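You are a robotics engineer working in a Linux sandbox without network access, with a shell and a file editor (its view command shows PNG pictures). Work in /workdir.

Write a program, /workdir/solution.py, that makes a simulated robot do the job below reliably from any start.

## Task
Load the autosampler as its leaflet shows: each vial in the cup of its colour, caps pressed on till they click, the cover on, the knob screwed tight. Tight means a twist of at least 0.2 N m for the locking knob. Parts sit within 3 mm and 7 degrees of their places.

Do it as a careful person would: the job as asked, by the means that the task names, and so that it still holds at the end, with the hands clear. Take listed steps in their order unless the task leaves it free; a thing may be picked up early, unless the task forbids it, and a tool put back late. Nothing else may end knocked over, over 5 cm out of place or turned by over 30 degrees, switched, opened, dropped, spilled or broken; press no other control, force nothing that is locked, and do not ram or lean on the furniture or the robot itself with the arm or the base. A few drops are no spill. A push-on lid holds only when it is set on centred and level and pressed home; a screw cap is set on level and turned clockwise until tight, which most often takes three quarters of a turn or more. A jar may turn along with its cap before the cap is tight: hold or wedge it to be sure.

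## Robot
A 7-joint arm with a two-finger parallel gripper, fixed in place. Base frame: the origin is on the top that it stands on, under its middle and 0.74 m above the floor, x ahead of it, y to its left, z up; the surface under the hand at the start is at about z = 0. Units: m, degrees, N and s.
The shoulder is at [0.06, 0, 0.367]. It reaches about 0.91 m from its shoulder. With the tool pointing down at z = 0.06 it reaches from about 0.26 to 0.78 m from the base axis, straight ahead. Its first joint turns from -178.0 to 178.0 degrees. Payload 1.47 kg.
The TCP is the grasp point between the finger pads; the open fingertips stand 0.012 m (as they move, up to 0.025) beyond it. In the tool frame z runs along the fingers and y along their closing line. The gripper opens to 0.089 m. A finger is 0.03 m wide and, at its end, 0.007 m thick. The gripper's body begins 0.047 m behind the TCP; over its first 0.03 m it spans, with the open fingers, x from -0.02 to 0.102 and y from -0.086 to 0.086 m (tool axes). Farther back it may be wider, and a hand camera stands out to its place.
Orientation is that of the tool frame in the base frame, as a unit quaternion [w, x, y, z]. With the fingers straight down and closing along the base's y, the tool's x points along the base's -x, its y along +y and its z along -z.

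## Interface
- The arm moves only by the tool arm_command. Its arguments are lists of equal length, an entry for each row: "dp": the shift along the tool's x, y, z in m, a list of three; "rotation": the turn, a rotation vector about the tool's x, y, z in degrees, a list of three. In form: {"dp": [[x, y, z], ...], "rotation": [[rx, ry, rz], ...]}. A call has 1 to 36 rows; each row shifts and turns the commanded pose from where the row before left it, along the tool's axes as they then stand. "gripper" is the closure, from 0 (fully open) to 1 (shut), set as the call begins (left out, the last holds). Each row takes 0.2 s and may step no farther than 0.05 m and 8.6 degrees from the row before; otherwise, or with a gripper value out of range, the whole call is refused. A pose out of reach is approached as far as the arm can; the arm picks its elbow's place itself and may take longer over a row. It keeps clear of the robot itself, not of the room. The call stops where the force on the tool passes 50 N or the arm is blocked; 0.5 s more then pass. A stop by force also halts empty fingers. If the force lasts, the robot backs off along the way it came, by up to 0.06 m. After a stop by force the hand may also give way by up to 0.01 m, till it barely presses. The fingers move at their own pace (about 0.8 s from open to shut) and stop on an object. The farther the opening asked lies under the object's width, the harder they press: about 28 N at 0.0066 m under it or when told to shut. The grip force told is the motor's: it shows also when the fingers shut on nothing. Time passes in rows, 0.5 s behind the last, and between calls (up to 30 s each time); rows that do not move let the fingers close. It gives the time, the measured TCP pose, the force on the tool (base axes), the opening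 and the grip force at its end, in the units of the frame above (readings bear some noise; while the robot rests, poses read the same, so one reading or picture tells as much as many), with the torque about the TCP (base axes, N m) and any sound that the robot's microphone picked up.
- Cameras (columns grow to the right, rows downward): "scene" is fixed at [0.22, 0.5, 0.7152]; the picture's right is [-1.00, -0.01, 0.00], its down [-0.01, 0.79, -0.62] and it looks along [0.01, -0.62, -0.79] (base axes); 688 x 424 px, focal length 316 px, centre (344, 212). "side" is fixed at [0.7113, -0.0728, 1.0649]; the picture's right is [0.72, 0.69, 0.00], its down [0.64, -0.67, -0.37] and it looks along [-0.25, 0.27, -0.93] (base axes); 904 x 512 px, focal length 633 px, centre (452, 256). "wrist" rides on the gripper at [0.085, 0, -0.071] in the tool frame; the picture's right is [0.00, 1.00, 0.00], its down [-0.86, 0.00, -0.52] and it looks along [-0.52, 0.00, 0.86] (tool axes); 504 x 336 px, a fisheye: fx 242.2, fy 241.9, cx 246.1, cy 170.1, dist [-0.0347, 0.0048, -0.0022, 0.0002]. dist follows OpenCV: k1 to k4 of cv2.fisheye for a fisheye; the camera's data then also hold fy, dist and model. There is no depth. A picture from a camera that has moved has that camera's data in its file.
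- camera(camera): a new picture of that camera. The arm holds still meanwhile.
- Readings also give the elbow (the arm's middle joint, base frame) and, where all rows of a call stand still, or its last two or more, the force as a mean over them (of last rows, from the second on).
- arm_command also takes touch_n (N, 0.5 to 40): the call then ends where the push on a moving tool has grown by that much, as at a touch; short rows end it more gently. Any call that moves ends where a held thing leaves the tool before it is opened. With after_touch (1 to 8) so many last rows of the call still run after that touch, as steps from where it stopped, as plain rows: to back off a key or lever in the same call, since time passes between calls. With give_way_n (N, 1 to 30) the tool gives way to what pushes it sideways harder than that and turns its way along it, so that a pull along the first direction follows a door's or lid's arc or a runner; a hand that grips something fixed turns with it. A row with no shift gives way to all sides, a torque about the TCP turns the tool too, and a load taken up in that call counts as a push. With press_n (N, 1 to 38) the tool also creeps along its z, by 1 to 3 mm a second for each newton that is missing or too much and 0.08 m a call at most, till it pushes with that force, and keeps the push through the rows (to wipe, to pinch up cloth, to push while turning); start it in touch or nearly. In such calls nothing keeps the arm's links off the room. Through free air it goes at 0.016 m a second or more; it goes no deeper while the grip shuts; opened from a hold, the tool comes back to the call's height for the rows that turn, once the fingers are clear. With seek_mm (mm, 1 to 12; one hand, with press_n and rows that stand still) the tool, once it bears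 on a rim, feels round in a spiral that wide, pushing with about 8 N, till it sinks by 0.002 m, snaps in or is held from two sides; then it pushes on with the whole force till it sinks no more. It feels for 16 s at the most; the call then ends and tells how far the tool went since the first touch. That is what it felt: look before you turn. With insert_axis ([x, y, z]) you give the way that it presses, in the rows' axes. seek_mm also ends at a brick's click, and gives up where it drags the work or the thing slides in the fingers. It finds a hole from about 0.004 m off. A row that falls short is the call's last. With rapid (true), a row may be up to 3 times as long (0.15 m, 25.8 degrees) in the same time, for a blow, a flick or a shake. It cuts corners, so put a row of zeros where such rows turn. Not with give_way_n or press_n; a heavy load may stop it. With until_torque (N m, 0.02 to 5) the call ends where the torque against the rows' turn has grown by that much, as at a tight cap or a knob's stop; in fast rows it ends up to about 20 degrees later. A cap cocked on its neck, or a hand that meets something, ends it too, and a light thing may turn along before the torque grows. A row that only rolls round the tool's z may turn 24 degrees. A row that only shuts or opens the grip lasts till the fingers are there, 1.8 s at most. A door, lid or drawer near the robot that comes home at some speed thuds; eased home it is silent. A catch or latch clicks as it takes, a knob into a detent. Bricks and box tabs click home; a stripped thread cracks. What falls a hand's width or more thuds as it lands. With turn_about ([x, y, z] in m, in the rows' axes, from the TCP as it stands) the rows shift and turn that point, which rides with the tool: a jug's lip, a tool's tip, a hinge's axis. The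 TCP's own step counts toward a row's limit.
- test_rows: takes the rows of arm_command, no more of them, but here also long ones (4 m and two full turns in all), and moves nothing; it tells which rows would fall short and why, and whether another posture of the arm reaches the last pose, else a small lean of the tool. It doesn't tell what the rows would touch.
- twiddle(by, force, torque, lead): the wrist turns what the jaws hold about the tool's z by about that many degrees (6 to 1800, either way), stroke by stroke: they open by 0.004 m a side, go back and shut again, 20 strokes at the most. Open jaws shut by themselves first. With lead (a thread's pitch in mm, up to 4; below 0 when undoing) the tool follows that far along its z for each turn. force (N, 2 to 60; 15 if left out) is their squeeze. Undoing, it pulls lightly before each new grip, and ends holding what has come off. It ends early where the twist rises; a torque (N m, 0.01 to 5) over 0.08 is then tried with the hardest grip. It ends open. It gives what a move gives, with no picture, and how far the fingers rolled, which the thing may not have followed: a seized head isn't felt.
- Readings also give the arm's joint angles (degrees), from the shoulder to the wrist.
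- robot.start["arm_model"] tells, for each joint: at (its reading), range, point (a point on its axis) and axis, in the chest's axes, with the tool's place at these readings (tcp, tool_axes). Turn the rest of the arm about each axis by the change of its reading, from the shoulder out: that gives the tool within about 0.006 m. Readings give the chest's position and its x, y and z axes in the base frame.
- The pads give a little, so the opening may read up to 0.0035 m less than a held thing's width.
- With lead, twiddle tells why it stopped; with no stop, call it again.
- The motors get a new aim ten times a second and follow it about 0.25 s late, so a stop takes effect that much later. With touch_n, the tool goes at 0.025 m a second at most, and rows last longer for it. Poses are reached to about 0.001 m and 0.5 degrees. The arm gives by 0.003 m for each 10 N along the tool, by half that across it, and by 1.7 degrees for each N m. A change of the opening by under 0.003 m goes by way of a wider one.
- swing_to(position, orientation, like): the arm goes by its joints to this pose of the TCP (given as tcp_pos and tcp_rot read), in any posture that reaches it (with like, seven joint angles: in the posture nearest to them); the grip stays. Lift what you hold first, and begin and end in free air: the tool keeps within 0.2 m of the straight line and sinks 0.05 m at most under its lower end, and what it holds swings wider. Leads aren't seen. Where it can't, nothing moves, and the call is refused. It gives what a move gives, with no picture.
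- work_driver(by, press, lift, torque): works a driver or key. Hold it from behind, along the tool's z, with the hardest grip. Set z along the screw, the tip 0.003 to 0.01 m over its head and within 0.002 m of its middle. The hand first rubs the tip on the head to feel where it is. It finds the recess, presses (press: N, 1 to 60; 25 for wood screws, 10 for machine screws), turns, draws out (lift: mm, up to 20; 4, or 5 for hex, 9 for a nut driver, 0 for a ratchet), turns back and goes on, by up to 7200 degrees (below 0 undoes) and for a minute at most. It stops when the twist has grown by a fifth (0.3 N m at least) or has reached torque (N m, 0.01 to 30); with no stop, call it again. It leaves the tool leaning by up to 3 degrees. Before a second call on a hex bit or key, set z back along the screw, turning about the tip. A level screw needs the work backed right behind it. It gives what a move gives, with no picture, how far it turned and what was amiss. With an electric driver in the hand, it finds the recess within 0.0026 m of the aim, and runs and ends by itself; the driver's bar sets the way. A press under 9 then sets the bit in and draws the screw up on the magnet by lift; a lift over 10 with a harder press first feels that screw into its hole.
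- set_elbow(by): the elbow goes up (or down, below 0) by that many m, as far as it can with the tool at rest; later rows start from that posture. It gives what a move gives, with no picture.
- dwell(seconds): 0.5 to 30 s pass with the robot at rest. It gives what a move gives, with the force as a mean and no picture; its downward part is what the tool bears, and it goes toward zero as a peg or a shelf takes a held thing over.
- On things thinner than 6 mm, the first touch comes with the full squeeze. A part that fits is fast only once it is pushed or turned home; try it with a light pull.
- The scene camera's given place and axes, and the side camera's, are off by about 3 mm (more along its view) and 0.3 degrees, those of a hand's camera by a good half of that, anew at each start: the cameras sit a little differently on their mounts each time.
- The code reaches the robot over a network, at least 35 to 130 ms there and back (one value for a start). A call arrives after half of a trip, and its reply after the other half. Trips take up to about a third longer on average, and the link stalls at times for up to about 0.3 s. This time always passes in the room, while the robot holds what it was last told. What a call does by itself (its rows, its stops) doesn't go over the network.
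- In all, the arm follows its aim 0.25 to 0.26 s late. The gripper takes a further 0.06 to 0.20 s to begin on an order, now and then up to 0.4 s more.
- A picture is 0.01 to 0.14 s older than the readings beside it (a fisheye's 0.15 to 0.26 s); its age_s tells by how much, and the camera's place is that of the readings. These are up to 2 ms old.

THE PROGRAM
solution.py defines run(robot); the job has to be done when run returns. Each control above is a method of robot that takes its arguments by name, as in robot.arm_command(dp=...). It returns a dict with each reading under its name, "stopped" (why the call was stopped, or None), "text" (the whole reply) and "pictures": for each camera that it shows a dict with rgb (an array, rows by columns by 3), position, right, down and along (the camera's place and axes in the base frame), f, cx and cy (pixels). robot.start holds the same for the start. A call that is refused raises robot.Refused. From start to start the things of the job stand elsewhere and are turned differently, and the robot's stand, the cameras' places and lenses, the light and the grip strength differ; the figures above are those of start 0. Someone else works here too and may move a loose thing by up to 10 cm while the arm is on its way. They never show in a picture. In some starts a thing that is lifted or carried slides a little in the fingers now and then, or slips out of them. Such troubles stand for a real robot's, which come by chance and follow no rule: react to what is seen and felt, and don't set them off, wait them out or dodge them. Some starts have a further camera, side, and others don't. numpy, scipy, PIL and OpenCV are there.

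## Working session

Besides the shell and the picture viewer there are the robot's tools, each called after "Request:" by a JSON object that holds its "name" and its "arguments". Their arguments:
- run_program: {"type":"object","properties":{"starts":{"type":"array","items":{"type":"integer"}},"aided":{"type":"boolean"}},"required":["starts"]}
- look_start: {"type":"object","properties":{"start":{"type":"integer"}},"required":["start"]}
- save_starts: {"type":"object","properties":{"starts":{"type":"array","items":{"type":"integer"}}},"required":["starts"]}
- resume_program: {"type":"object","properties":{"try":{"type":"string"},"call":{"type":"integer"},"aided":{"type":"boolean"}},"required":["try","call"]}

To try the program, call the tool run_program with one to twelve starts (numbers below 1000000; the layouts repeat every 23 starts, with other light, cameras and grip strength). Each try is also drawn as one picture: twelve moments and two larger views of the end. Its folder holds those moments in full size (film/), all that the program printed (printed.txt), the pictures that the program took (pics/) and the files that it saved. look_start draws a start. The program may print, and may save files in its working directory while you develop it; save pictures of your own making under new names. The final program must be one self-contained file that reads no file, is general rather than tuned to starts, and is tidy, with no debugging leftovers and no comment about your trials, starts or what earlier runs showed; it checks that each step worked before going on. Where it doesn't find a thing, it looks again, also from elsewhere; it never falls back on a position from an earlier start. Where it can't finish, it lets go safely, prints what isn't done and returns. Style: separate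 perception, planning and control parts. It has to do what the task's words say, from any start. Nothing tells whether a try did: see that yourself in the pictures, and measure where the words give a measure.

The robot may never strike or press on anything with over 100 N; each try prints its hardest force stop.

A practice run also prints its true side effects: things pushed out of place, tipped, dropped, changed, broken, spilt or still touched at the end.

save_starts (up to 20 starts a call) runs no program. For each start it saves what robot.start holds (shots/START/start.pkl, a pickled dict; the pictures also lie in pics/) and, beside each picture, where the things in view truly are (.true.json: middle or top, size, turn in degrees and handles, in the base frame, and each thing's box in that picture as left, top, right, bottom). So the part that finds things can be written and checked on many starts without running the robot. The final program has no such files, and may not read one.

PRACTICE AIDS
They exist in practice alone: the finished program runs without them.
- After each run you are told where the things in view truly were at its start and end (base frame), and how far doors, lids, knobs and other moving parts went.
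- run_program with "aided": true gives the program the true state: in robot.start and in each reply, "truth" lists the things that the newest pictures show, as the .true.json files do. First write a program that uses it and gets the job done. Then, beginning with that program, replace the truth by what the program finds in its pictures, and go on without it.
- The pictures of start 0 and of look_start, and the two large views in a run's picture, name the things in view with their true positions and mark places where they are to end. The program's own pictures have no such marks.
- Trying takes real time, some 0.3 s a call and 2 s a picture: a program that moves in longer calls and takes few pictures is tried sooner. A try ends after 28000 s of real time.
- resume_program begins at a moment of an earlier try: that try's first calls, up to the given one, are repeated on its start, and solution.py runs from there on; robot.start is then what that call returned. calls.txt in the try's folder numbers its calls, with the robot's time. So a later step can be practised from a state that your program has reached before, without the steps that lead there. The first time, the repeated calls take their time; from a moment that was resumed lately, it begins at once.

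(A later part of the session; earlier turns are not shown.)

```bash
cd /workdir && cat dev/p4*.py dev/p5*.py
```

```text
# =============================================================================
# Planning
# =============================================================================

SHOULDER = np.array([0.06, 0.0, 0.0])
ROLL_LIMIT = 150.0
NIMBLE_RADIUS = 0.42
HOVER = 0.07
RELEASE = 0.010  # how much wider than a part the fingers open to leave it
EVERY_YAW = np.arange(0.0, 360.0, 7.5)
EVERY_TILT = spread(45.0, 7.5)
RIGHTING_TILT = 52.0  # from here the hand can pitch a part by a right angle before its camera meets the floor


@dataclass
class Grip:
    """A part in the fingers: its pose in the tool frame, and its width between the pads."""
    part: Part
    held: np.ndarray
    width: float


def tool_pose(position, yaw, tilt=0.0):
    """Fingers down, the camera's side toward yaw, the tips tilted toward that side."""
    return frame(position, turn(z=yaw) @ np.diag([1.0, -1.0, -1.0]) @ turn(y=tilt))


def yaw_of(tool):
    return wrap(bearing(tool[:2, 1]) + 90.0)


def tilt_of(tool):
    return float(np.degrees(np.arctan2(tool[2, 0], -tool[2, 2])))


def azimuth(position):
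    return bearing(position[:3] - SHOULDER)


def roll_of(tool):
    """The tool's yaw from the arm's own direction, which the last joint has to give."""
    return wrap(yaw_of(tool) - azimuth(tool[:3, 3]))


def raised(tool, rise):
    return shifted(tool, rise * UP)


def backed_off(tool, distance):
    return tool @ frame([0.0, 0.0, -distance])


def approach(tool):
    """Poses on the way along the fingers to a grasp, the grasp itself first."""
    return [backed_off(tool, distance) for distance in (0.0, 0.015, 0.035, HOVER)]


def at_height(tool, height):
    return raised(tool, height - tool[2, 3])


def paced(poses, first=0.004, last=0.004, longest=0.035):
    """Rows along a line of poses: short near its ends, where the arm has to be exact, and long between."""
    lengths = [max(np.linalg.norm((b - a)[:3, 3]), 0.005 * np.linalg.norm(rotation_between(a, b)), 1e-9)
               for a, b in zip(poses, poses[1:])]
    marks, stops = np.r_[0.0, np.cumsum(lengths)], [0.0]
    while stops[-1] < marks[-1]:
        stops.append(stops[-1] + min(first + 0.3 * stops[-1], last + 0.25 * (marks[-1] - stops[-1]), longest))
    path = []
    for stop in np.array(stops[1:]) * marks[-1] / stops[-1]:
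        k = min(np.searchsorted(marks, stop) - 1, len(lengths) - 1)
        path.append(between(poses[k], poses[k + 1], (stop - marks[k]) / lengths[k]))
    return path


def sweep(start, goal, height, slope, pull):
    """Poses round the arm's first axis, rolling the way that its last joint allows.

    They climb to a height at a slope, and are pulled toward the radius at which the arm is most nimble.
    """
    ends = np.array([(level_distance(tool[:3, 3], SHOULDER), azimuth(tool[:3, 3]), tool[2, 3],
                      roll_of(tool), tilt_of(tool)) for tool in (start, goal)])
    change = ends[1] - ends[0]
    length = np.hypot(change[0], np.radians(change[1]) * ends[:, 0].mean())
    count = int(np.ceil(max(length / 0.025, np.hypot(change[1] + change[3], change[4]) / 15.0, 2 + 24 * pull)))
    shares = np.arange(1, count) / count
    stops = ends[0] + shares[:, None] * change
    ramps = np.minimum(ends[0, 2] + slope * length * shares, ends[1, 2] + slope * length * (1 - shares))
    stops[:, 2] = np.maximum(stops[:, 2], np.minimum(ramps, height))
    stops[:, 0] += pull * np.minimum(1.0, 2.0 * np.sin(np.pi * shares)) * (NIMBLE_RADIUS - stops[:, 0])
    return [start] + [tool_pose(SHOULDER + radius * heading(way) + z * UP, way + roll, tilt)
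                      for radius, way, z, roll, tilt in stops] + [goal]


class Kinematics:
    """The arm's joints, solved for many poses at once in the posture with the elbow up."""

    def __init__(self, start):
        model = start["arm_model"]
        chest = frame(start["chest position"], np.array(start["chest axes"]).T)
        self.zero, self.limits = np.radians(model["at"]), np.radians(model["range"])
        self.points = apply(chest, model["point"])
        self.axes = unit(np.array(model["axis"]) @ chest[:3, :3].T)
        self.tool = chest @ frame(model["tcp"], np.array(model["tool_axes"]).T)

    def forward(self, angles):
        pose = np.tile(np.eye(4), (len(angles), 1, 1))
        points, axes = [], []
        for point, axis, change in zip(self.points, self.axes, (angles - self.zero).T):
            points.append(pose[:, :3, :3] @ point + pose[:, :3, 3])
            axes.append(pose[:, :3, :3] @ axis)
            joint = np.tile(np.eye(4), (len(angles), 1, 1))
            joint[:, :3, :3] = Rotation.from_rotvec(np.outer(change, axis)).as_matrix()
            joint[:, :3, 3] = point - joint[:, :3, :3] @ point
            pose = pose @ joint
        return pose @ self.tool, np.stack(points, 1), np.stack(axes, 1)

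    def solve(self, tools):
        """Joint angles for each pose, and how far they keep from their limits (below 0: out of reach)."""
        angles = np.radians([(azimuth(t[:3, 3]), 25, 0, 110, 0, 45, -roll_of(t)) for t in tools])
        tools = np.array(tools)
        calm = np.tile(0.02 * np.eye(1, 7, 2), (len(tools), 1, 1))
        for _ in range(25):
            reached, points, axes = self.forward(angles)
            spin = Rotation.from_matrix(tools[:, :3, :3] @ reached[:, :3, :3].transpose(0, 2, 1)).as_rotvec()
            error = np.hstack([tools[:, :3, 3] - reached[:, :3, 3], 0.3 * spin, -0.02 * angles[:, 2:3]])
            motion = np.concatenate([np.cross(axes, reached[:, None, :3, 3] - points), 0.3 * axes], 2)
            slopes = np.concatenate([motion.transpose(0, 2, 1), calm], 1)
            back = slopes.transpose(0, 2, 1)
            step = np.linalg.solve(back @ slopes + 2e-5 * np.eye(7), back @ error[..., None])[..., 0]
            angles = np.clip(angles + np.clip(step, -0.3, 0.3), *self.limits.T)
        angles, limits = np.degrees(angles), np.degrees(self.limits)
        margin = np.minimum(angles - limits[:, 0], limits[:, 1] - angles)
        margin[:, 3] = np.minimum(margin[:, 3], angles[:, 3] - 35.0)
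        margin[:, [4, 6]] -= 15.0
        return angles, np.where(np.linalg.norm(error[:, :6], axis=1) < 0.002, margin.min(1), -1.0)


@functools.lru_cache
def hand_points(gap):
    """Points over the surface of the hand and the wrist."""
    clouds = []
    wrist = np.array([[(-0.05, -0.05, -0.30), (0.05, 0.05, -0.17)]])
    for low, high in np.concatenate([hand_boxes(gap), wrist]):
        step = 0.006 if high[2] > -0.03 else 0.011 if high[2] > -0.07 else 0.025
        points = grid(*(np.linspace(a, b, int(np.ceil((b - a) / step)) + 1) for a, b in zip(low, high)))
        clouds.append(points[box_distance(points, low, high) > -1e-6])
    return np.concatenate(clouds)


def shape_points(shape):
    """Points over the side of each of a shape's cylinders."""
    return np.array([(x, y, z) + radius * heading(angle) for x, y, radius, bottom, top in shape.solids
                     for z in np.linspace(bottom, top, 4) for angle in np.arange(0, 360, 0.4 / radius)])


class Surroundings:
    """What the hand has to keep clear of: the fixtures and the given (shape, pose) pairs."""

    def __init__(self, station, things):
        self.station, self.to_station = station, inverse(station)
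        self.things = [(shape, pose[:3, 3], inverse(pose)) for shape, pose in things]
        self.to_leaflet = inverse(station @ frame([0.0, LEAFLET_FOOT, 0.0], turn(x=-LEAFLET_LEAN)))

    def over_floor(self, points):
        """Height of the lowest point over the bench, the tray or its lip."""
        x, y, z = apply(self.to_station, points).T
        beyond = np.maximum.reduce([TRAY[0] - x, x - TRAY[1], TRAY[2] - y, y - TRAY[3]])
        floor = np.select([beyond > 0.002, beyond > -TRAY_LIP_WIDTH - 0.002], [0.0, TRAY_LIP], TRAY_FLOOR)
        return float((z - floor).min())

    def floor_is_clear(self, points):
        return self.over_floor(points) > 0.0008

    def clearance(self, points):
        """Distance from the points to the nearest fixture or thing."""
        local = apply(self.to_station, points)
        half = HOUSING_HALF
        gaps = [box_distance(local, (-half, -half, -1.0), (half, half, HOUSING_TOP)),
                solid_distance(local, (0, 0, 0.050, 0.0, PLATTER_TOP)),
                solid_distance(local, (0, 0, 0.006, 0.0, SPINDLE_TOP)),
                WALL_Y - local[:, 1] - 0.01,
                box_distance(apply(self.to_leaflet, points), (LEAFLET_X[0], 0.0, -0.1),
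                             (LEAFLET_X[1], 0.2, LEAFLET_LENGTH)) - 0.006,
                box_distance(points, *STAND.boxes[0]) - 0.003,
                solid_distance(points, STAND.solids[0])]
        gaps += [solid_distance(points, column) - 0.015 for column in STAND.solids[1:]]
        low, high = points.min(0), points.max(0)
        for shape, position, to_shape in self.things:
            if box_distance(position, low, high) < shape.radius + shape.height + 0.02:
                near = apply(to_shape, points[np.linalg.norm(points - position, axis=1) < shape.radius + 0.09])
                gaps += [solid_distance(near, solid) for solid in shape.solids if len(near)]
        return float(min(gap.min() for gap in gaps))

    def hand_clearance(self, tools, gap):
        """The least clearance of the hand over these poses; below 0 if it would touch the floor."""
        points = np.concatenate([apply(tool, hand_points(round(gap, 3))) for tool in tools])
        return self.clearance(points) if self.floor_is_clear(points) else -1.0


def best_pose(kinematics, options, judge):
    """The best of some (cost, tool poses) options that the arm reaches, or None. The judge adds a cost."""
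    options = [(cost + sum(0.04 * abs(roll_of(tool)) for tool in tools), tools) for cost, tools in options
               if all(abs(roll_of(tool)) <= ROLL_LIMIT for tool in tools)]
    options.sort(key=lambda option: option[0])
    best = (np.inf, None)
    for first in range(0, len(options), 50):
        batch = [option for option in options[first:first + 50] if option[0] < best[0]]
        if not batch:
            break
        margins = kinematics.solve([tool for _, tools in batch for tool in tools])[1]
        for (cost, tools), margin in zip(batch, margins.reshape(len(batch), -1).min(1)):
            cost += 2.0 * max(0.0, 12.0 - margin)
            if margin > 2.0 and cost < best[0]:
                best = min(best, (cost + judge(tools), tools), key=lambda option: option[0])
    return best[1]


def crowding(clearance, least=0.002, ample=0.007):
    """The cost of a narrow clearance."""
    return np.inf if clearance < least else 60.0 * max(0.0, ample - clearance) / (ample - least)


def plan_look(kinematics, surroundings, target, distance, roll=0.0, tilt=0.0):
    """A pose, near this roll and tilt, whose picture has the target in its free upper part."""
    options = []
    for own_roll, own_tilt, stretch in grid(spread(ROLL_LIMIT, 15.0), np.arange(-30, 51, 10), [1.0, 1.25, 1.5]):
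        tool = tool_pose((0, 0, 0), azimuth(target) + own_roll, own_tilt)
        in_tool = CAMERA_MOUNT[:3, 3] + distance * stretch * (turn(y=-19.0) @ UP)
        tool = shifted(tool, target - tool[:3, :3] @ in_tool)
        options.append((0.3 * abs(own_roll - roll) + abs(own_tilt - tilt) + 80 * (stretch - 1), [tool]))
    found = best_pose(kinematics, options, lambda tools: crowding(
        surroundings.hand_clearance([tools[0], raised(tools[0], 0.06)], FULL_GAP), 0.015, 0.022))
    return found and found[0]


def plan_travel(kinematics, surroundings, start, goal, body):
    """Rows up, across and down that keep the body's points clear, as low as may be; None if there are none."""
    def cloud(tools):
        return np.concatenate([apply(tool, body) for tool in tools])

    def slack(tools):
        points = cloud(tools)
        return min(surroundings.over_floor(points) - 0.06, surroundings.clearance(points), 0.022)

    def way_out(tool):
        """The nearest free pose straight above, or else back along the fingers."""
        lines = [[leave(tool, distance) for distance in np.arange(0.0, 0.2, 0.015)] for leave in (raised, backed_off)]
        lines = [line[:1 + np.argmax([round(slack([pose]), 3) for pose in line])] for line in lines]
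        return max(lines, key=lambda line: min(round(surroundings.clearance(cloud(line[1:] or line)), 3), 0.004))[-1]

    ends = [way_out(start), way_out(goal)]
    for pull, height, slope in itertools.product((0.0, 1.0), (0.0, 0.18, 0.23, 0.29, 0.36), (1.0, 5.0)):
        across = sweep(*ends, height, slope, pull)
        if slack(across) > slack(ends) - 0.004 and kinematics.solve(across[2:-1] + across[-1:])[1].min() > -0.5:
            return (paced([start, ends[0]], last=0.012) + paced(across, 0.012, 0.008)
                    + paced([ends[1], goal], first=0.008))
    return None


def waiting_pose(toward, height):
    """A pose in free air, toward a point, that the arm reaches with ease."""
    return tool_pose(SHOULDER + NIMBLE_RADIUS * heading(azimuth(toward)) + height * UP, azimuth(toward))


def plan_route(kinematics, surroundings, start, goal, body):
    """Rows to a goal: straight there, or else by way of a pose in front of the station."""
    path = plan_travel(kinematics, surroundings, start, goal, body)
    for height in (0.24, 0.33):
        if path is None:
            stop = waiting_pose(surroundings.station[:3, 3], height)
            legs = [plan_travel(kinematics, surroundings, *ends, body) for ends in ((start, stop), (stop, goal))]
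            path = legs[0] + legs[1] if all(legs) else None
    return path


def grip_width(part, tool):
    """How wide a part is between the pads: across it, or from end to end."""
    return part.shape.height if abs(part.pose[:3, 2] @ tool[:3, 1]) > 0.7 else GRIP_WIDTH[part.kind]


def grasp_pose(part, yaw, tilt, inset=None, lift=0.0):
    """The tool pose that closes on a part.

    The fingertips' lowest corner stands at the grip's height plus a lift, and an inset beyond the part's middle.
    """
    if inset is None:
        insets = (0.016, 0.008, 0.0035, 0.002) if part.colour else (0.016, 0.013, 0.006, 0.004)
        inset = np.interp(abs(tilt), (0.0, 7.5, 27.0, RIGHTING_TILT), insets)
    side = 1.0 if tilt >= 0.0 else -1.0
    rise = part.shape.radius if part.lean == 90.0 else part.shape.height / 2
    height = lift + (GRIP_HEIGHT[part.kind] if part.lean == 0.0 else LOWEST_GRIP)
    tool = tool_pose(part.middle + (height - rise) * UP - side * inset * heading(yaw), yaw, tilt)
    if part.lean == 0.0:
        slant = part.pose[:3, :3] @ turn(z=-bearing(part.pose[:3, 0]))
        tool = frame(part.middle, slant) @ shifted(tool, -part.middle)
    return tool @ frame([side * PAD_HALF_WIDTH, 0.0, -fingertip(grip_width(part, tool))])


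def plain_grasps(part, yaws, tilts):
    """(cost, tool pose) pairs; an upright hand is the cheapest."""
    return [(1.5 * abs(tilt) + 70.0 * (tilt != 0.0), grasp_pose(part, yaw, tilt)) for yaw, tilt in grid(yaws, tilts)]


def edge_grasps(part, yaws):
    """(cost, tool pose) pairs that use only an edge of the pads, for a part that lies close to something."""
    widest = part.shape.radius + 0.001 if part.lean == 90.0 else part.shape.solids[0][4]
    grasps = []
    for yaw, tilt, inset, lift in grid(yaws, EVERY_TILT, (0.003, 0.010, 0.016, 0.022, 0.028), (0.0, 0.004)):
        bite = widest - LOWEST_GRIP - lift - inset * np.tan(np.radians(abs(tilt)))
        if bite > 0.0025 and inset < 0.029 * np.cos(np.radians(tilt)):
            grasps.append((abs(tilt) + 2e4 * max(0.0, 0.008 - bite), grasp_pose(part, yaw, tilt, inset, lift)))
    return grasps


def grasp_choices(part):
    """Lists of grasps, the handiest first, each with the lean that the part is then to be set down in.

    None stands for straight to its seat. One that is upside down is righted by way of its side.
    """
    yaws, near_yaws = EVERY_YAW, EVERY_YAW
    if part.lean == 90.0:
        yaws = bearing(-part.pose[:3, 2]) + np.arange(0.0, 360.0, 90.0)
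        near_yaws = grid(yaws, spread(15.0, 7.5)).sum(1)
        yield plain_grasps(part, yaws[:1], [RIGHTING_TILT]), 0.0
    elif part.lean == 180.0:
        yield plain_grasps(part, yaws, [RIGHTING_TILT]), 90.0
    elif part.colour:
        yield plain_grasps(part, yaws, [0.0]), None
    else:
        yield plain_grasps(part, bearing(part.pose[:3, 0]) + HUB_FLATS, spread(30.0, 7.5)), None
    yield plain_grasps(part, yaws, EVERY_TILT), part.lean
    yield edge_grasps(part, near_yaws), part.lean


def best_gap(surroundings, tool, part):
    """The opening that keeps the fingers clearest on their way down, and its clearance."""
    width = grip_width(part, tool)
    if not surroundings.floor_is_clear(apply(tool, hand_points(round(width, 3)))):
        return width, -1.0
    gaps = width + np.array([0.017, 0.011, 0.007])
    clearances = [surroundings.hand_clearance(approach(tool), gap) for gap in gaps]
    return gaps[np.argmax(clearances)], max(clearances)


def plan_grasp(kinematics, surroundings, part, seat):
    """A grasp and its lean, as in grasp_choices; None if there is none.

    The carousel and the cover are not turned in the hand, so their grasp has to reach the seat as well.
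    """
    def judge(tools):
        cost = crowding(best_gap(surroundings, tools[0], part)[1])
        return cost + (crowding(surroundings.hand_clearance(tools[2:], 0.05), 0.003) if tools[2:] else 0.0)

    for grasps, lean in grasp_choices(part):
        options = [(cost, [tool, backed_off(tool, HOVER)]) for cost, tool in grasps]
        if lean is None and not part.colour:
            for _, tools in options:
                home = seat @ inverse(part.pose) @ tools[0]
                tools += [home, raised(home, ENTRY[part.kind] - HOME[part.kind] + 0.03)]
        found = best_pose(kinematics, options, judge)
        if found:
            return found[0], lean
    return None


def plan_release(kinematics, surroundings, width, options, least=0.002):
    """The best of some lists of tool poses to let go of a part, which is done in the first pose."""
    found = best_pose(kinematics, [(0.0, tools) for tools in options], lambda tools: crowding(
        surroundings.hand_clearance(tools, width + RELEASE), least))
    return found and found[0]


def free_spots(station, parts, part, reach, count=8):
    """Level spots, about so far from the shoulder, where there is room to set a part down; the handiest first."""
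    local = grid(np.arange(-0.42, 0.43, 0.02), np.arange(-0.34, 0.11, 0.02), [0.0])
    x, y, _ = local.T
    from_lip = abs(np.maximum.reduce([TRAY[0] - x, x - TRAY[1], TRAY[2] - y, y - TRAY[3]]))
    spots = apply(station, local)
    spots[:, 2] = floor_under(station, spots)
    room = np.min([np.maximum(abs(x), abs(y)) - HOUSING_HALF - 0.02, LEAFLET_FOOT - 0.03 - y]
                  + [np.linalg.norm((spots - other.middle)[:, :2], axis=1) - other.shape.radius for other in parts], 0)
    room, radius = room - part.shape.radius, np.linalg.norm((spots - SHOULDER)[:, :2], axis=1)
    cost = (np.linalg.norm(spots - part.middle, axis=1) + 4.0 * np.maximum(0.06 - room, 0.0)
            + 4.0 * np.maximum(abs(radius - reach) - 0.11, 0.0))
    cost[(from_lip < part.shape.radius + 0.025) | (room < 0.015)] = np.inf
    chosen = []
    while len(chosen) < count and np.isfinite(cost.min()):
        chosen.append(spots[cost.argmin()])
        cost[np.linalg.norm(spots - chosen[-1], axis=1) < 0.06] = np.inf
    return chosen


def plan_set_down(kinematics, surroundings, grip, spot, lean):
    """The tool pose that leaves a held part on a spot, such that the next grasp can right it or take it level."""
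    part, body, options = grip.part, hand_points(round(grip.width, 3)), []
    for yaw, spin in grid(EVERY_YAW[::2], [0.0, 180.0] if lean == 90.0 else [0.0]):
        placed = replace(part, pose=resting(part.shape, spot, lean, yaw) @ frame(rotation=turn(z=spin)))
        tool = placed.pose @ inverse(grip.held)
        drop = max(0.0, spot[2] + 0.0015 - apply(tool, body)[:, 2].min())
        if drop < 0.016:
            again = grasp_pose(placed, yaw + 180.0 if lean == 90.0 else yaw_of(tool), RIGHTING_TILT if lean else 0.0)
            options.append([raised(tool, drop), raised(tool, HOVER)] + approach(again))
    return plan_release(kinematics, surroundings, grip.width, options, 0.005)


# =============================================================================
# Control
# =============================================================================

class Trouble(Exception):
    """A step did not go as planned; the job looks again and decides what to do."""


class Hopeless(Exception):
    """Trying again will not help."""


class Arm:
    """Moves the tool to poses in the base frame and takes pictures.

    Rows count from the commanded pose. The measured one scatters round a point
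    near it, the aim, which is tracked with a small Kalman filter.
    """

    def __init__(self, robot):
        self.robot = robot
        self.kinematics = Kinematics(robot.start)
        self.mount_error = np.eye(4)
        self.reading_error = np.zeros(3)
        self.reading = robot.start
        self.aim, self.doubt = self.pose, 1.0
        self.sounds = []

    @property
    def pose(self):
        w, x, y, z = self.reading["tcp_rot"]
        return frame(np.array(self.reading["tcp_pos"]) + self.reading_error,
                     Rotation.from_quat([x, y, z, w]).as_matrix())

    @property
    def gap(self):
        return self.reading["finger_gap"]

    def call(self, name, **arguments):
        try:
            reply = getattr(self.robot, name)(**arguments)
        except self.robot.Refused as refusal:
            raise Trouble(f"the robot refused: {refusal}") from None
        if reply.get("heard"):
            self.sounds.append(str(reply["heard"]))
        if "finger_gap" in reply:
            self.reading = reply
        return reply

    def heard(self, sound):
        return any(sound in heard for heard in self.sounds)

    def look(self):
        view = View(self.call("camera", camera="wrist")["pictures"]["wrist"], self.gap, self.mount_error)
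        self.reading_error = view.tool[:3, 3] - self.reading["tcp_pos"]
        return view

    def follow(self, path, rest=2, **options):
        """Run rows through the poses of a path, then rest. Tells why it was stopped, if it was."""
        poses = [self.aim] + path
        rows = [np.r_[(inverse(a) @ b)[:3, 3], rotation_between(a, b)] for a, b in zip(poses, path)]
        rows = np.array(rows + [np.zeros(6)] * rest)
        for first in range(0, len(rows), 36):
            part = rows[first:first + 36]
            self.call("arm_command", dp=part[:, :3].tolist(), rotation=part[:, 3:].tolist(), **options)
            if self.reading["stopped"]:
                break
        stopped, self.aim = self.reading["stopped"], poses[-1]
        if stopped and "row's line" in self.reading["text"]:
            way = unit(poses[-1][:3, 3] - poses[len(path) // 2][:3, 3])
            self.aim = shifted(self.aim, way * (way @ (self.pose - self.aim)[:3, 3]))
            self.correct_aim(0.03)
        elif stopped or "press_n" in options or not self.is_at(self.aim, 0.005):
            self.aim, self.doubt = self.pose, 2.0
        elif path:
            self.correct_aim(np.abs(rows[:, :3]).sum())
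        return stopped

    def correct_aim(self, travel):
        """Draw the aim toward the measured pose: the farther the tool has come, the more."""
        doubt = min(self.doubt + travel / 0.03, 4.0)
        self.doubt = doubt / (1.0 + doubt)
        self.aim = between(self.aim, self.pose, self.doubt)

    def is_at(self, goal, tolerance):
        return (np.linalg.norm(self.pose[:3, 3] - goal[:3, 3]) < tolerance
                and np.linalg.norm(rotation_between(self.pose, goal)) < 500 * tolerance)

    def move(self, goal):
        return self.follow(paced([self.aim, goal]))

    def lower(self, goal, force, row=0.005):
        """Move gently to a goal, or until a touch. Short rows keep the force from overshooting."""
        self.follow(paced([self.aim, goal], 0.003, 0.002, row), touch_n=force)

    def press(self, force, rows=4, **options):
        return self.follow([], rest=rows, press_n=force, **options)

    def set_gap(self, gap):
        self.follow([], rest=1, gripper=float(np.clip(1.0 - gap / FULL_GAP, 0.0, 1.0)))

    def swing(self, goal):
        """Go up, and by the joints to a high goal in the posture with the elbow up."""
        self.move(at_height(self.aim, max(self.aim[2, 3], 0.3)))
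        x, y, z, w = Rotation.from_matrix(goal[:3, :3]).as_quat().tolist()
        self.call("swing_to", position=(goal[:3, 3] - self.reading_error).tolist(), orientation=[w, x, y, z],
                  like=self.kinematics.solve([goal])[0][0].tolist())
        self.aim = goal if self.is_at(goal, 0.003) else self.pose

    def raise_elbow(self):
        """Rolling the tool draws the elbow sideways; bring it back up where the plans expect it."""
        if 40.0 < abs(self.reading["joint angles"][2]) < 140.0:
            self.call("set_elbow", by=0.2)

    def twiddle(self, **options):
        self.call("twiddle", **options)
        self.aim = self.pose
        return self.reading["stopped"]
```

```bash
cd /workdir && head -330 dev/p6*.py
```

```text
# =============================================================================
# The job
# =============================================================================

# Looks at the spindle as (distance, roll, tilt), and spots to look at in the station's frame.
SPINDLE_LOOKS = ((0.30, 0, 0), (0.21, -130, 10), (0.21, -45, -15), (0.21, 45, 15), (0.21, 130, -10))
BENCH_SPOTS = ((-0.3, 0.0), (-0.27, -0.25), (0.0, -0.25), (0.27, -0.25), (0.36, 0.02))
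OUTER_SPOTS = ((-0.45, 0.15), (-0.45, -0.2), (-0.25, -0.4), (0.0, 0.08), (0.25, -0.4), (0.45, -0.2), (0.45, 0.15))
# Searches for a lost part: looks as (roll, tilt) round its place, then (spots, roll, least match) over the bench.
NEAR_LOOKS = ((-60.0, -10.0), (0.0, -20.0), (60.0, -10.0))
BENCH_SEARCHES = ((BENCH_SPOTS, 30.0, GOOD_MATCH), (OUTER_SPOTS, 70.0, CLOSE_MATCH), (BENCH_SPOTS, 110.0, FAIR_MATCH))
ATTEMPTS = 10
SAG = 0.025  # room left under the heavy carousel, in case it slides down in the fingers
# How far above home the hand may stop with a part that has entered, as it may have slid a little in the fingers.
SLACK = {"carousel": 0.006, "vial": 0.006, "cap": 0.0028, "cover": 0.006, "knob": 0.009}


@dataclass(frozen=True)
class Slot:
    """A place in the finished autosampler."""
    kind: str
    colour: str = ""
    cup: int = -1

    def __str__(self):
        return f"{self.colour} {self.kind}".strip() + (f" at cup {self.cup + 1}" if self.cup >= 0 else "")

    @property
    def label(self):
        return self.kind, self.colour


CAROUSEL_SLOT = Slot("carousel")
SLOTS = ([CAROUSEL_SLOT] + [Slot("vial", colour, k) for k, colour in enumerate(CUP_COLOURS)]
         + [Slot("cap", colour, k) for k, colour in enumerate(CAP_COLOURS)] + [Slot("cover"), Slot("knob", "orange")])


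class Job:
    """Knows where things are, and takes the steps of the leaflet one by one."""

    def __init__(self, robot):
        self.arm = Arm(robot)
        self.first_views = [View(picture, self.arm.gap if name == "wrist" else None)
                            for name, picture in robot.start["pictures"].items()]
        self.station = None
        self.loose, self.fitted, self.doubted = [], {}, []
        self.grip = None
        self.lost_near = None

    # ---- What is where

    def parts(self, without=None):
        return [part for part in self.loose + list(self.fitted.values()) if part is not without]

    def missing(self, known):
        return list((Counter(KIT) - Counter(part.label for part in known)).elements())

    def surroundings(self):
        return Surroundings(self.station, solids_of(self.parts()))

    def occluders(self, part):
        return fixtures(self.station) + solids_of(self.parts(part), part.middle)

    def seat(self, slot):
        if slot.cup < 0:
            return raised(self.station, HOME[slot.kind])
        return self.fitted[CAROUSEL_SLOT].pose @ frame(CUP_PLACES[slot.cup] + (HOME[slot.kind] - PLATTER_TOP) * UP)

    def lose(self, part, why):
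        """Forget where a part is, so that it is looked for anew."""
        self.loose = [other for other in self.loose if other is not part]
        self.doubted.append(part)
        self.grip, self.lost_near = None, on_floor(self.station, part.middle)
        raise Trouble(why)

    # ---- Getting about and looking

    def route(self, goal):
        body = hand_points(round(self.arm.gap, 3))[::3]
        if self.grip:
            points = shape_points(self.grip.part.shape)
            sags = (0.0, SAG) if self.grip.part.kind == "carousel" else (0.0,)
            body = np.concatenate([body] + [apply(self.grip.held, points - sag * UP) for sag in sags])
        return plan_route(self.arm.kinematics, self.surroundings(), self.arm.aim, goal, body)

    def go(self, goal):
        arm = self.arm
        for fresh_start in (False, True):
            if fresh_start:
                arm.swing(waiting_pose(self.station[:3, 3], 0.33))
            arm.raise_elbow()
            arm.follow(self.route(goal) or [])
            self.check_grip()
            if arm.is_at(goal, 0.008):
                return
        raise Trouble("the arm does not get there")

    def look_at(self, looks):
        """Wrist pictures for some (target, distance, roll, tilt), as far as the arm gets there."""
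        views = []
        for look in looks:
            pose = plan_look(self.arm.kinematics, self.surroundings(), *look)
            if pose is not None:
                with contextlib.suppress(Trouble):
                    self.go(pose)
                    views.append(self.arm.look())
        return views

    def bench_looks(self, spots, roll):
        return [(apply(self.station, (x, y, 0.01)), 0.32, (-1) ** (k + turned) * roll)
                for k, (x, y) in enumerate(spots) for turned in (0, 1)]

    def find_station(self):
        """Find the station, and with it how the camera sits on its mount. Gives the views taken."""
        arm, earlier = self.arm, self.first_views
        for _ in range(3):
            self.station = rough_station(earlier)
            spindle = apply(self.station, 0.06 * UP)
            arm.swing(waiting_pose(spindle, 0.33))
            earlier = earlier + [arm.look()]
            views = self.look_at((spindle, *look) for look in SPINDLE_LOOKS)
            station, score = locate_station(self.station, views) if views else (None, 0.0)
            note("station", round(score, 2))
            if score > CLOSE_MATCH:
                self.station, arm.mount_error = station, inverse(views[0].given) @ views[0].pose
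                return views
            earlier += views
        raise Trouble("the drive is nowhere to be seen")

    def survey(self):
        views = self.find_station() + self.look_at(self.bench_looks(BENCH_SPOTS, 60.0))
        self.loose = Search(views, self.station, [], self.station[:3, 3], 0.8).find(KIT, FAIR_MATCH, GOOD_MATCH)
        self.station = calibrate(self.station, self.loose, views)
        self.arm.mount_error = inverse(views[0].given) @ views[0].pose
        note("survey", [(str(p), round(p.score, 2)) for p in self.loose if p.score < 0.6 or p.lean], self.missing(self.loose))

    def search(self, views, known, middle, reach, least):
        return Search(views, self.station, known, middle, reach, self.doubted).find(self.missing(known), least)

    def search_near(self, slot):
        """Look round the place where a part was lost. Over the drive, it may have dropped into its slot."""
        near, self.lost_near = self.lost_near, None
        views = self.look_at((near, 0.26, roll, tilt) for roll, tilt in NEAR_LOOKS)
        found = self.search(views, self.parts(), near, 0.24, GOOD_MATCH)
        self.loose += found
        note("near", [(str(p), round(p.score, 2), p.lean, p.middle) for p in found])
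        part = Part(slot.kind, self.seat(slot), colour=slot.colour)
        if not found and level_distance(near, part.middle) < 0.05 and self.sits_in(slot, part, GOOD_MATCH):
            self.loose.append(part)
        return views

    def search_bench(self, label, views):
        """Look for a part over the whole bench, and then again from other sides."""
        fitted = list(self.fitted.values())
        for spots, roll, least in BENCH_SEARCHES:
            views = views + self.look_at(self.bench_looks(spots, roll))
            found = self.search(views, fitted, self.station[:3, 3], 0.8, least)
            unseen = self.missing(fitted + found)
            self.loose = found + [part for part in self.loose if part.label in unseen and part.apart_from(found)]
            note("all over", [(str(p), round(p.score, 2), p.lean) for p in found if p.label == label], unseen)
            if any(part.label == label for part in self.loose):
                return
        raise Hopeless("it is nowhere to be seen")

    def find(self, slot):
        """The handiest loose part for a slot."""
        views = [] if self.lost_near is None else self.search_near(slot)
        if not any(part.label == slot.label for part in self.loose):
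            self.search_bench(slot.label, views)
        return min((part for part in self.loose if part.label == slot.label),
                   key=lambda part: (not part.apart_from(self.doubted), level_distance(part.middle, self.station[:3, 3])))

    # ---- Picking up and setting down

    def check_grip(self):
        if self.grip and self.arm.gap < 0.005:
            self.grip.part.pose = self.arm.pose @ self.grip.held
            self.lose(self.grip.part, "it slipped out of the fingers")

    def hover_over(self, part, seat):
        """Stand open over a part that is seen from there. Gives a grasp and its lean, as plan_grasp does."""
        for tolerance in (0.003, 0.003, 0.007, 0.007):
            plan = plan_grasp(self.arm.kinematics, self.surroundings(), part, seat)
            if plan is None:
                self.make_room(part)
                continue
            tool, lean = plan
            self.arm.set_gap(best_gap(self.surroundings(), tool, part)[0])
            self.go(backed_off(tool, HOVER))
            before, view, others = part.pose, self.arm.look(), self.occluders(part)
            seen = confirm(part, view, others)
            if seen is None and not part.apart_from(self.doubted):
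                seen = by_colour_alone(part, view, others)
            if seen is None:
                break
            note("hover", part, before, seen.pose, seen.score)
            part.pose, part.score = seen.pose, seen.score
            if np.linalg.norm(part.pose[:3, 3] - before[:3, 3]) < tolerance:
                return part.pose @ inverse(before) @ tool, lean
        self.lose(part, "it is not where it was")

    def make_room(self, part):
        """Move away a small part that is in the way of a grasp."""
        for other in sorted(self.loose, key=lambda other: other.distance_to(part.middle)):
            close = other is not part and other.distance_to(part.middle) < part.shape.radius + 0.06
            if close and other.colour and plan_grasp(self.arm.kinematics, self.surroundings(), other, None):
                tool, lean = self.hover_over(other, None)
                self.pick(other, tool)
                self.set_down(lean)
                return
        self.lose(part, "the fingers cannot get at it")

    def pick(self, part, tool):
        """Close on a part. Tells whether it lies squarely between the pads."""
        arm, opening, width = self.arm, self.arm.gap, grip_width(part, tool)
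        arm.move(backed_off(tool, HOVER - 0.025))
        arm.lower(tool, 4.0)
        if arm.is_at(tool, 0.004):
            if not arm.is_at(tool, 0.001):
                arm.lower(tool, 4.0)
            arm.set_gap(0.0)
        if not 0.009 < arm.gap < width + 0.004:
            arm.set_gap(opening)
            arm.move(backed_off(tool, HOVER))
            self.lose(part, "the fingers did not close on it")
        view = arm.look()
        held, score = check_held(part, view, self.occluders(part))
        note("picked", part, part.pose, view.tool @ held, score)
        self.loose.remove(part)
        self.grip = Grip(part, held, max(width, arm.gap))
        return part.score > FAIR_MATCH and score > CLOSE_MATCH and -0.003 < arm.gap - width < 0.0009

    def let_go(self):
        """Open, and rise clear of the part. Gives the part, with the pose it was left in."""
        arm, grip, self.grip = self.arm, self.grip, None
        grip.part.pose = arm.pose @ grip.held
        arm.set_gap(grip.width + RELEASE)
        arm.move(raised(arm.aim, 0.045))
        return grip.part

    def set_down(self, lean=None):
        """Put the carried part on a free spot: standing, on its side or upside down; unless told, as it was."""
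        arm, part = self.arm, self.grip.part
        lean = part.lean if lean is None else lean
        for spot in free_spots(self.station, self.parts(), part, 0.65 if lean else 0.47):
            tool = plan_set_down(arm.kinematics, self.surroundings(), self.grip, spot, lean)
            if tool is not None and self.route(raised(tool, 0.025)):
                break
        else:
            raise Hopeless("there is no room to set it down")
        self.go(raised(tool, 0.025))
        arm.lower(raised(tool, -0.003), 2.0, 0.002)
        self.check_grip()
        self.loose.append(self.let_go())
        yaw = bearing(part.pose[:3, 2 if lean == 90.0 else 0])
        part.pose = resting(part.shape, on_floor(self.station, part.middle), lean, yaw)

    def fetch(self, slot):
        """Get a part for a slot into the hand, first standing it up or moving it where that is needed."""
        if self.grip:
            self.set_down()
        part = self.find(slot)
        for _ in range(ATTEMPTS):
            tool, lean = self.hover_over(part, self.seat(slot))
            if self.pick(part, tool) and lean is None:
                return
            self.set_down(lean)
            if part.kind == "cover":  # the flats of its hub do not show, so they are sought by trial
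                part.pose = part.pose @ frame(rotation=turn(z=15.0))
        raise Trouble("it cannot be brought into a good grip")

    # ---- Fitting

    def follow_carousel(self, view, part):
        """The carousel has a little play on its pin; see how it is turned by now."""
        carousel = self.fitted[CAROUSEL_SLOT]
        others = solids_of(self.parts(carousel) + [part]) + fixtures(self.station)
        carousel.pose = refine(CAROUSEL, carousel.pose, [view], play(0.0002, 0.0002, yaw=0.7), others)

    def follow_slide(self, view):
        """See whether the carried part has slid in the fingers. A small or slanted one needs a new grip then."""
        grip, part = self.grip, self.grip.part
        held = measure_held(part, grip.held, view, self.occluders(part))
        if (abs(self.arm.gap - grip.width) > 0.003 or angle_between(held[:3, 2], grip.held[:3, 2]) > 7.0
                or part.colour and seen_shift(part, grip.held, held) > 0.0025):
            raise Trouble("it has slid in the fingers")
        if not part.colour:
            grip.held = held

    def line_up(self, slot):
        """Bring the carried part just over its seat. Gives the tool's pose for when the part is home."""
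        arm, grip = self.arm, self.grip
        rise = ENTRY[slot.kind] - HOME[slot.kind] + 0.008
        tools = [self.seat(slot) @ frame(rotation=turn(z=yaw)) @ inverse(grip.held)
                 for yaw in (EVERY_YAW if slot.colour else [0.0])]
        tool = plan_release(arm.kinematics, self.surroundings(), grip.width, [[t, raised(t, rise)] for t in tools])
        if tool is None:
            raise Trouble("the arm cannot bring it to its seat")
        spin = inverse(self.seat(slot)) @ tool @ grip.held
        self.go(raised(tool, rise))
        view = arm.look()
        self.check_grip()
        grip.part.pose = view.tool @ grip.held
        self.follow_slide(view)
        if slot.cup >= 0:
            self.follow_carousel(view, grip.part)
        tool = self.seat(slot) @ spin @ inverse(grip.held)
        arm.move(raised(tool, rise - 0.004))
        return tool

    def slide_home(self, slot, tool):
        """Lower the carried part, feeling for the hole if it lands on the rim. Tells whether it got in."""
        def entered(slack=SLACK[slot.kind]):
            return arm.heard("snap") or arm.pose[2, 3] < tool[2, 3] + slack

        arm, row = self.arm, 0.001 if slot.kind == "cap" else 0.0025
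        arm.lower(raised(tool, -0.003), 3.0, row)
        if not entered(SLACK["knob"] if slot.kind == "knob" else 0.0028):
            arm.lower(at_height(between(arm.aim, tool, 0.5), tool[2, 3] - 0.003), 6.0, row)
        if not entered():
            arm.press(8.0, rows=3, seek_mm=4.0, insert_axis=(arm.aim[:3, :3].T @ -UP).tolist())
        self.check_grip()
        return entered()

    def click_on(self, tool):
        """Press an entered cap straight down. Tells whether it was heard to snap on."""
        arm = self.arm
        for force in (8.0, 16.0):
            if not arm.heard("snap"):
                arm.lower(at_height(arm.aim, tool[2, 3] - 0.007), force, 0.001)
```

```bash
cd /workdir && tail -n +331 dev/p6*.py; cat dev/hook.py; cat tmp/lg.sh
```

```text
        self.check_grip()
        return arm.heard("snap")

    def insert(self, slot):
        arm, tool = self.arm, self.line_up(slot)
        arm.sounds.clear()
        if self.slide_home(slot, tool) and (slot.kind != "cap" or self.click_on(tool)):
            return
        arm.move(raised(tool, ENTRY[slot.kind] - HOME[slot.kind] + 0.004))
        if not arm.heard("snap"):
            raise Trouble("it does not go on")
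        # The cap snapped on as the push eased, and has brought its vial up a little.
        arm.lower(raised(tool, -0.003), 3.0, 0.001)

    def tighten(self):
        """Run the knob down its thread until the twist holds, and leave it."""
        arm, knob, self.grip = self.arm, self.grip.part, None
        lowest = HOME["knob"] + GRIP_HEIGHT["knob"] + fingertip(GRIP_WIDTH["knob"]) + 0.003
        for torque in (0.3, 0.3, 0.3, 0.3, 0.24, 0.24):
            arm.move(at_height(arm.aim, max(arm.aim[2, 3], lowest)))
            tight = "torque asked for" in (arm.twiddle(by=1800, torque=torque, lead=1000 * KNOB_PITCH) or "")
            if tight:
                break
        arm.move(raised(arm.aim, 0.05))
        if not tight:
            self.lose(knob, "it does not get tight")
        return knob

    def sits_in(self, slot, part, least=FAIR_MATCH):
        """Whether the part shows in its seat: from where the hand is, or else from two other sides."""
        part.pose = self.seat(slot)
        for looks in (None, [(part.middle, *look) for look in SPINDLE_LOOKS[2:4]]):
            views = self.look_at(looks) if looks else [self.arm.look()]
            if slot.cup >= 0 and views:
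                self.follow_carousel(views[0], part)
                part.pose = self.seat(slot)
            seen = refit(part, part.pose, views, self.occluders(part), 0.002) if views else part
            note("seated", part, part.pose, seen.pose, seen.score)
            if views and seen.score > least and level_distance(seen.middle, part.middle) < 0.004:
                return True
        return False

    def fill(self, slot):
        """Fetch a part for a slot, fit it, and see that it is there."""
        self.fetch(slot)
        self.insert(slot)
        part = self.tighten() if slot.kind == "knob" else self.let_go()
        if not self.sits_in(slot, part):
            self.lose(part, "it did not stay in its place")
        self.fitted[slot] = part
        if slot == CAROUSEL_SLOT:
            views = self.look_at((part.middle, *look) for look in SPINDLE_LOOKS[2:4])
            part.pose = refine(CAROUSEL, part.pose, views, play(0.0005, 0.0005, yaw=2.0))
            note("carousel", part, self.seat(slot), part.pose, match(CAROUSEL, part.pose, views)[0])

    # ---- The whole

    def work(self):
        self.survey()
        for slot in SLOTS:
            for _ in range(ATTEMPTS):
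                try:
                    note("SLOT", str(slot))
                    self.fill(slot)
                    break
                except Trouble as trouble:
                    print(f"{slot}: {trouble}")
                    note("TROUBLE", trouble)
            else:
                raise Hopeless("it keeps going wrong")

    def withdraw(self):
        """End with an empty hand, well clear of everything."""
        with contextlib.suppress(Trouble, Hopeless):
            if self.grip:
                self.set_down()
        with contextlib.suppress(Trouble):
            if self.grip:
                self.arm.lower(at_height(self.arm.aim, 0.0), 2.0)
                self.let_go()
            self.arm.move(raised(self.arm.aim, 0.04))


def run(robot):
    job = Job(robot)
    try:
        job.work()
        print("The autosampler is loaded.")
    except (Trouble, Hopeless) as reason:
        print(f"Stopped, as {reason}. Not done:", ", ".join(str(slot) for slot in SLOTS if slot not in job.fitted))
    job.withdraw()


# ---- development log
import json as _json, time as _time, pickle as _pickle
np.set_printoptions(precision=4, suppress=True, linewidth=170)
_call, _look = Arm.call, Arm.look
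_log = open("log.txt", "a")
_n = [0]
def log(*a):
    print(*a, file=_log, flush=True)
def note(tag, *a):
    if len(a) == 4 and isinstance(a[1], np.ndarray) and a[1].shape == (4, 4):
        log(tag, str(a[0]), 'was', np.round(a[1][:3, 3] * 1e3, 1), 'd', np.round((a[2] - a[1])[:3, 3] * 1e3, 1), 'rot', np.round(a[1][:3, :3] @ rotation_between(a[1], a[2]), 1), 'score %.2f' % a[3])
    else: log(tag, *a)
def _logged_call(self, name, **k):
    r = _call(self, name, **k); _n[0] += 1
    if name == 'camera':
        self.truth = r.get('truth'); return r
    skip = ('text', 'pictures', 'truth', 'tcp_pos', 'tcp_rot', 'ft_force', 'wrist_torque', 'finger_gap', 'grip_force', 'joint angles', 'elbow', 'chest position', 'chest axes', 'clock', 'stopped', 'mean force', "joints allow a turn about the tool's z of")
    extra = {a: (b[:260] if isinstance(b, str) else b) for a, b in r.items() if a not in skip}
    if r['stopped'] and not any(a.startswith('stopped') for a in extra): extra['stopped'] = r['stopped']
    opts = {a: (np.round(b, 3).tolist() if not isinstance(b, bool) else b) for a, b in k.items() if a not in ('dp', 'rotation', 'position', 'orientation', 'like', 'insert_axis')}
    log('  #%d %.1f %s n%d %s ->' % (_n[0], r['clock'], name[:5], len(k.get('dp', [])), opts or ''), np.round(self.pose[:3, 3] * 1e3, 1), 'r%.0f t%.1f' % (roll_of(self.pose), tilt_of(self.pose)),
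        'F', np.round(r.get('mean force', r['ft_force']), 1), 'g%.1f/%.0f' % (r['finger_gap'] * 1e3, r['grip_force']), 'q3=%d' % r['joint angles'][2], extra or '')
    return r
_pics = [0]
def _logged_look(self):
    v = _look(self); _pics[0] += 1; v.number = _pics[0]
    log('  #%d picture %d' % (_n[0], _pics[0]), 'rerr', np.round(self.reading_error * 1e3, 1), 'pose-aim', np.round((self.pose - self.aim)[:3, 3] * 1e3, 1))
    with open('views.jsonl', 'a') as f:
        f.write(_json.dumps(dict(gap=self.gap, mount=self.mount_error.tolist(), clock=self.reading['clock'], call=_n[0], truth=self.truth)) + '\n')
    return v
Arm.call, Arm.look = _logged_call, _logged_look
#!/bin/sh
sed "s/{'stopped in row \([0-9]*\)': .the force on the tool changed by as much.*/TOUCH \1/; s/'stopped in row [0-9]*': .the force on the tool changed by as much.*/TOUCH/; s/; the commanded pose is now the measured one//; s/arm_c //; s/  */ /g" $1/log.txt | cut -c1-${2:-260}
```

View /workdir/runs/032_start300/film.png

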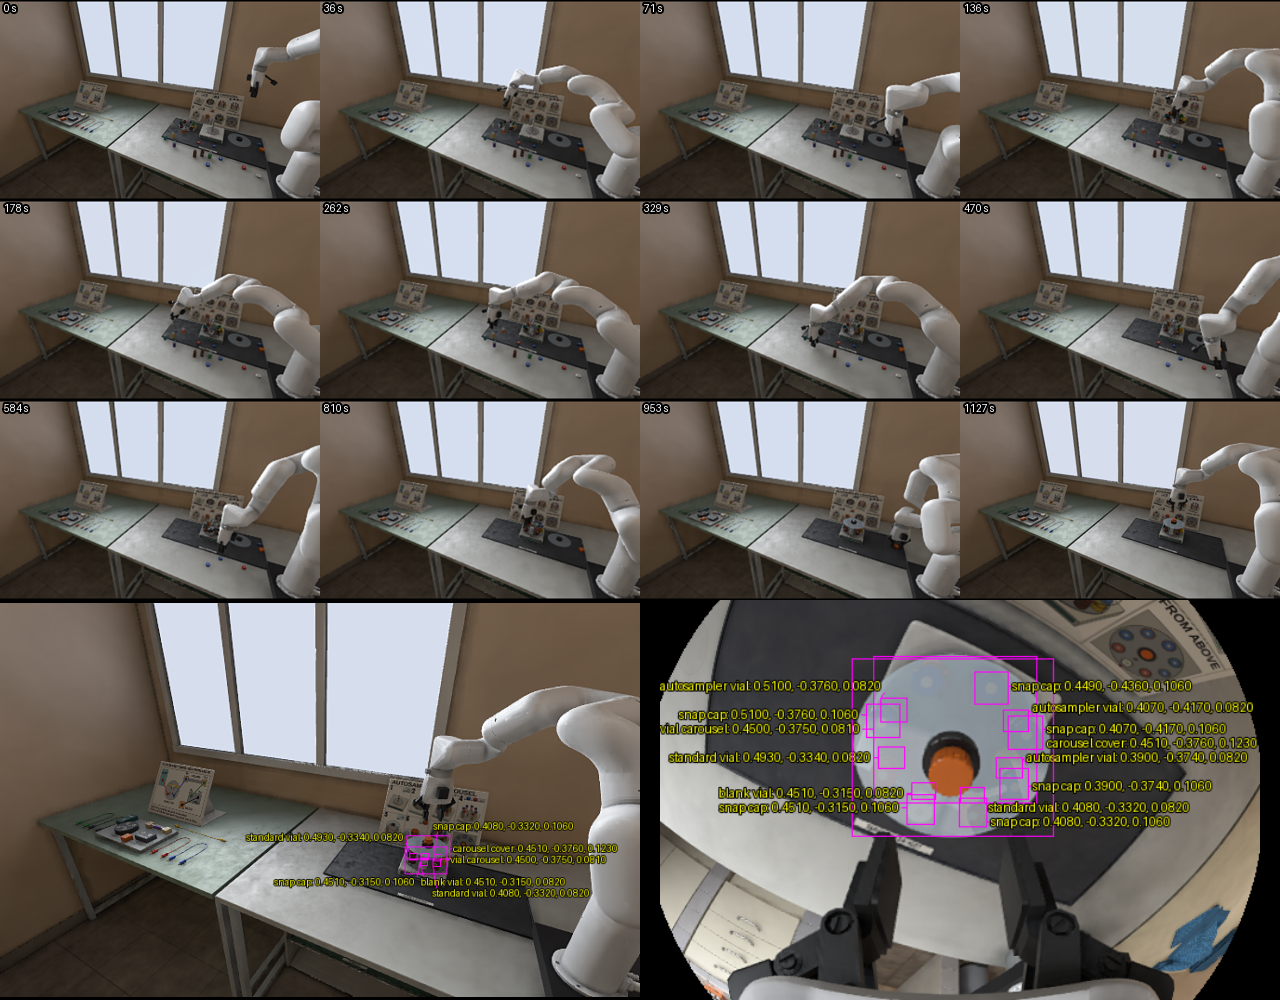

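```bash
cd /workdir && cp solution.py old/final_032.py && cp -r dev old/dev_032 && ls runs/032_start300 && cat runs/032_start300/printed.txt && tail -30 runs/032_start300/calls.txt | cut -c1-200; (OMP_NUM_THREADS=1 python3 tmp/d1.py > tmp/d1_032.txt 2>&1 &) ; cat dev/e11.py dev/e12.py
```

```text
calls.txt
film
film.png
pics
printed.txt
solution.py
blue cap at cup 5: it has slid in the fingers
cover: it slipped out of the fingers
cover: it slipped out of the fingers
The autosampler is loaded.
422 922.1 s arm_command
423 925.3 s arm_command
424 926.5 s arm_command
425 927.8 s arm_command
426 927.9 s camera
427 934.1 s arm_command
428 937.6 s arm_command
429 938.8 s arm_command
430 941.3 s arm_command
431 942.4 s arm_command
432 946.1 s arm_command
433 946.2 s camera
434 948.3 s arm_command
435 951.5 s arm_command
436 952.7 s arm_command
437 954.0 s arm_command
438 954.1 s camera
439 960.5 s arm_command
440 960.6 s camera
441 962.0 s arm_command
442 963.9 s arm_command
443 965.1 s arm_command
444 1027.1 s twiddle
445 1028.3 s arm_command
446 1088.4 s twiddle
447 1089.6 s arm_command
448 1121.7 s twiddle
449 1124.4 s arm_command
450 1124.5 s camera
451 1127.0 s arm_command

# ---- stress test: my own drops
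_rng = np.random.default_rng()
P_DROP = {"cap": 0.45, "knob": 0.4, "vial": 0.06, "cover": 0.4, "carousel": 0.4}
_go, _fill = Job.go, Job.fill
_dropped = Counter(); _current = [None]
def _fill_noting(self, slot):
    _current[0] = slot; _fill(self, slot)
def _go_dropping(self, goal):
    part = self.grip and self.grip.part; slot = _current[0]
    if part and not _dropped[slot] and _dropped[part.kind] < {"cap": 4}.get(part.kind, 1) and goal[2, 3] > 0.12 and level_distance(goal[:3, 3], self.station[:3, 3]) < 0.1:
        _dropped[slot] = 1
        if _rng.random() < P_DROP[part.kind]:
            path = self.route(goal) or []
            ks = [k for k, t in enumerate(path) if k > 4 and level_distance(t[:3, 3], self.station[:3, 3]) > (0.085 + part.shape.radius if part.colour else 0.095)]
            if ks:
                k = _rng.choice(ks); _dropped[part.kind] += 1
                self.arm.follow(path[:k])
                if part.colour and _rng.random() < 0.4:
                    tilted = raised(self.arm.aim, 0.02) @ frame(rotation=turn(y=_rng.uniform(5, 35) * (-1 if level_distance(self.arm.aim[:3, 3], SHOULDER) < 0.42 else 1)))
                    if self.surroundings().hand_clearance([tilted], 0.03) > 0.02: self.arm.move(tilted)
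                log("INJECT DROP", part, np.round(self.arm.pose[:3, 3] * 1e3))
                self.arm.set_gap(GRIP_WIDTH[part.kind] + 0.02); self.arm.move(raised(self.arm.aim, 0.03)); self.arm.set_gap(0.0)
                self.check_grip()
    _go(self, goal)
Job.go, Job.fill = _go_dropping, _fill_noting

# ---- stress test: my own drops, anywhere on the way, of the white cap and the cover
_rng = np.random.default_rng()
DROPS = {("cap", "white"): 2, ("cover", ""): 3}
_go, _fill = Job.go, Job.fill
_dropped = Counter()
def _go_dropping(self, goal):
    part = self.grip and self.grip.part
    if part and _dropped[part.label] < DROPS.get(part.label, 0) and goal[2, 3] > 0.12 and level_distance(goal[:3, 3], self.station[:3, 3]) < 0.1:
        path = self.route(goal) or []
        low, high = (0.097, 1.0) if part.colour else (0.03, 0.17)
        ks = [k for k, t in enumerate(path) if k > 4 and low < level_distance(t[:3, 3], self.station[:3, 3]) < high]
        if ks:
            k = _rng.choice(ks); _dropped[part.label] += 1
            self.arm.follow(path[:k + 1])
            log("INJECT DROP", part, np.round(apply(inverse(self.station), self.arm.pose[:3, 3]) * 1e3))
            self.arm.set_gap(GRIP_WIDTH[part.kind] + 0.02); self.arm.move(raised(self.arm.aim, 0.03)); self.arm.set_gap(0.0)
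            self.check_grip()
    _go(self, goal)
Job.go = _go_dropping
```

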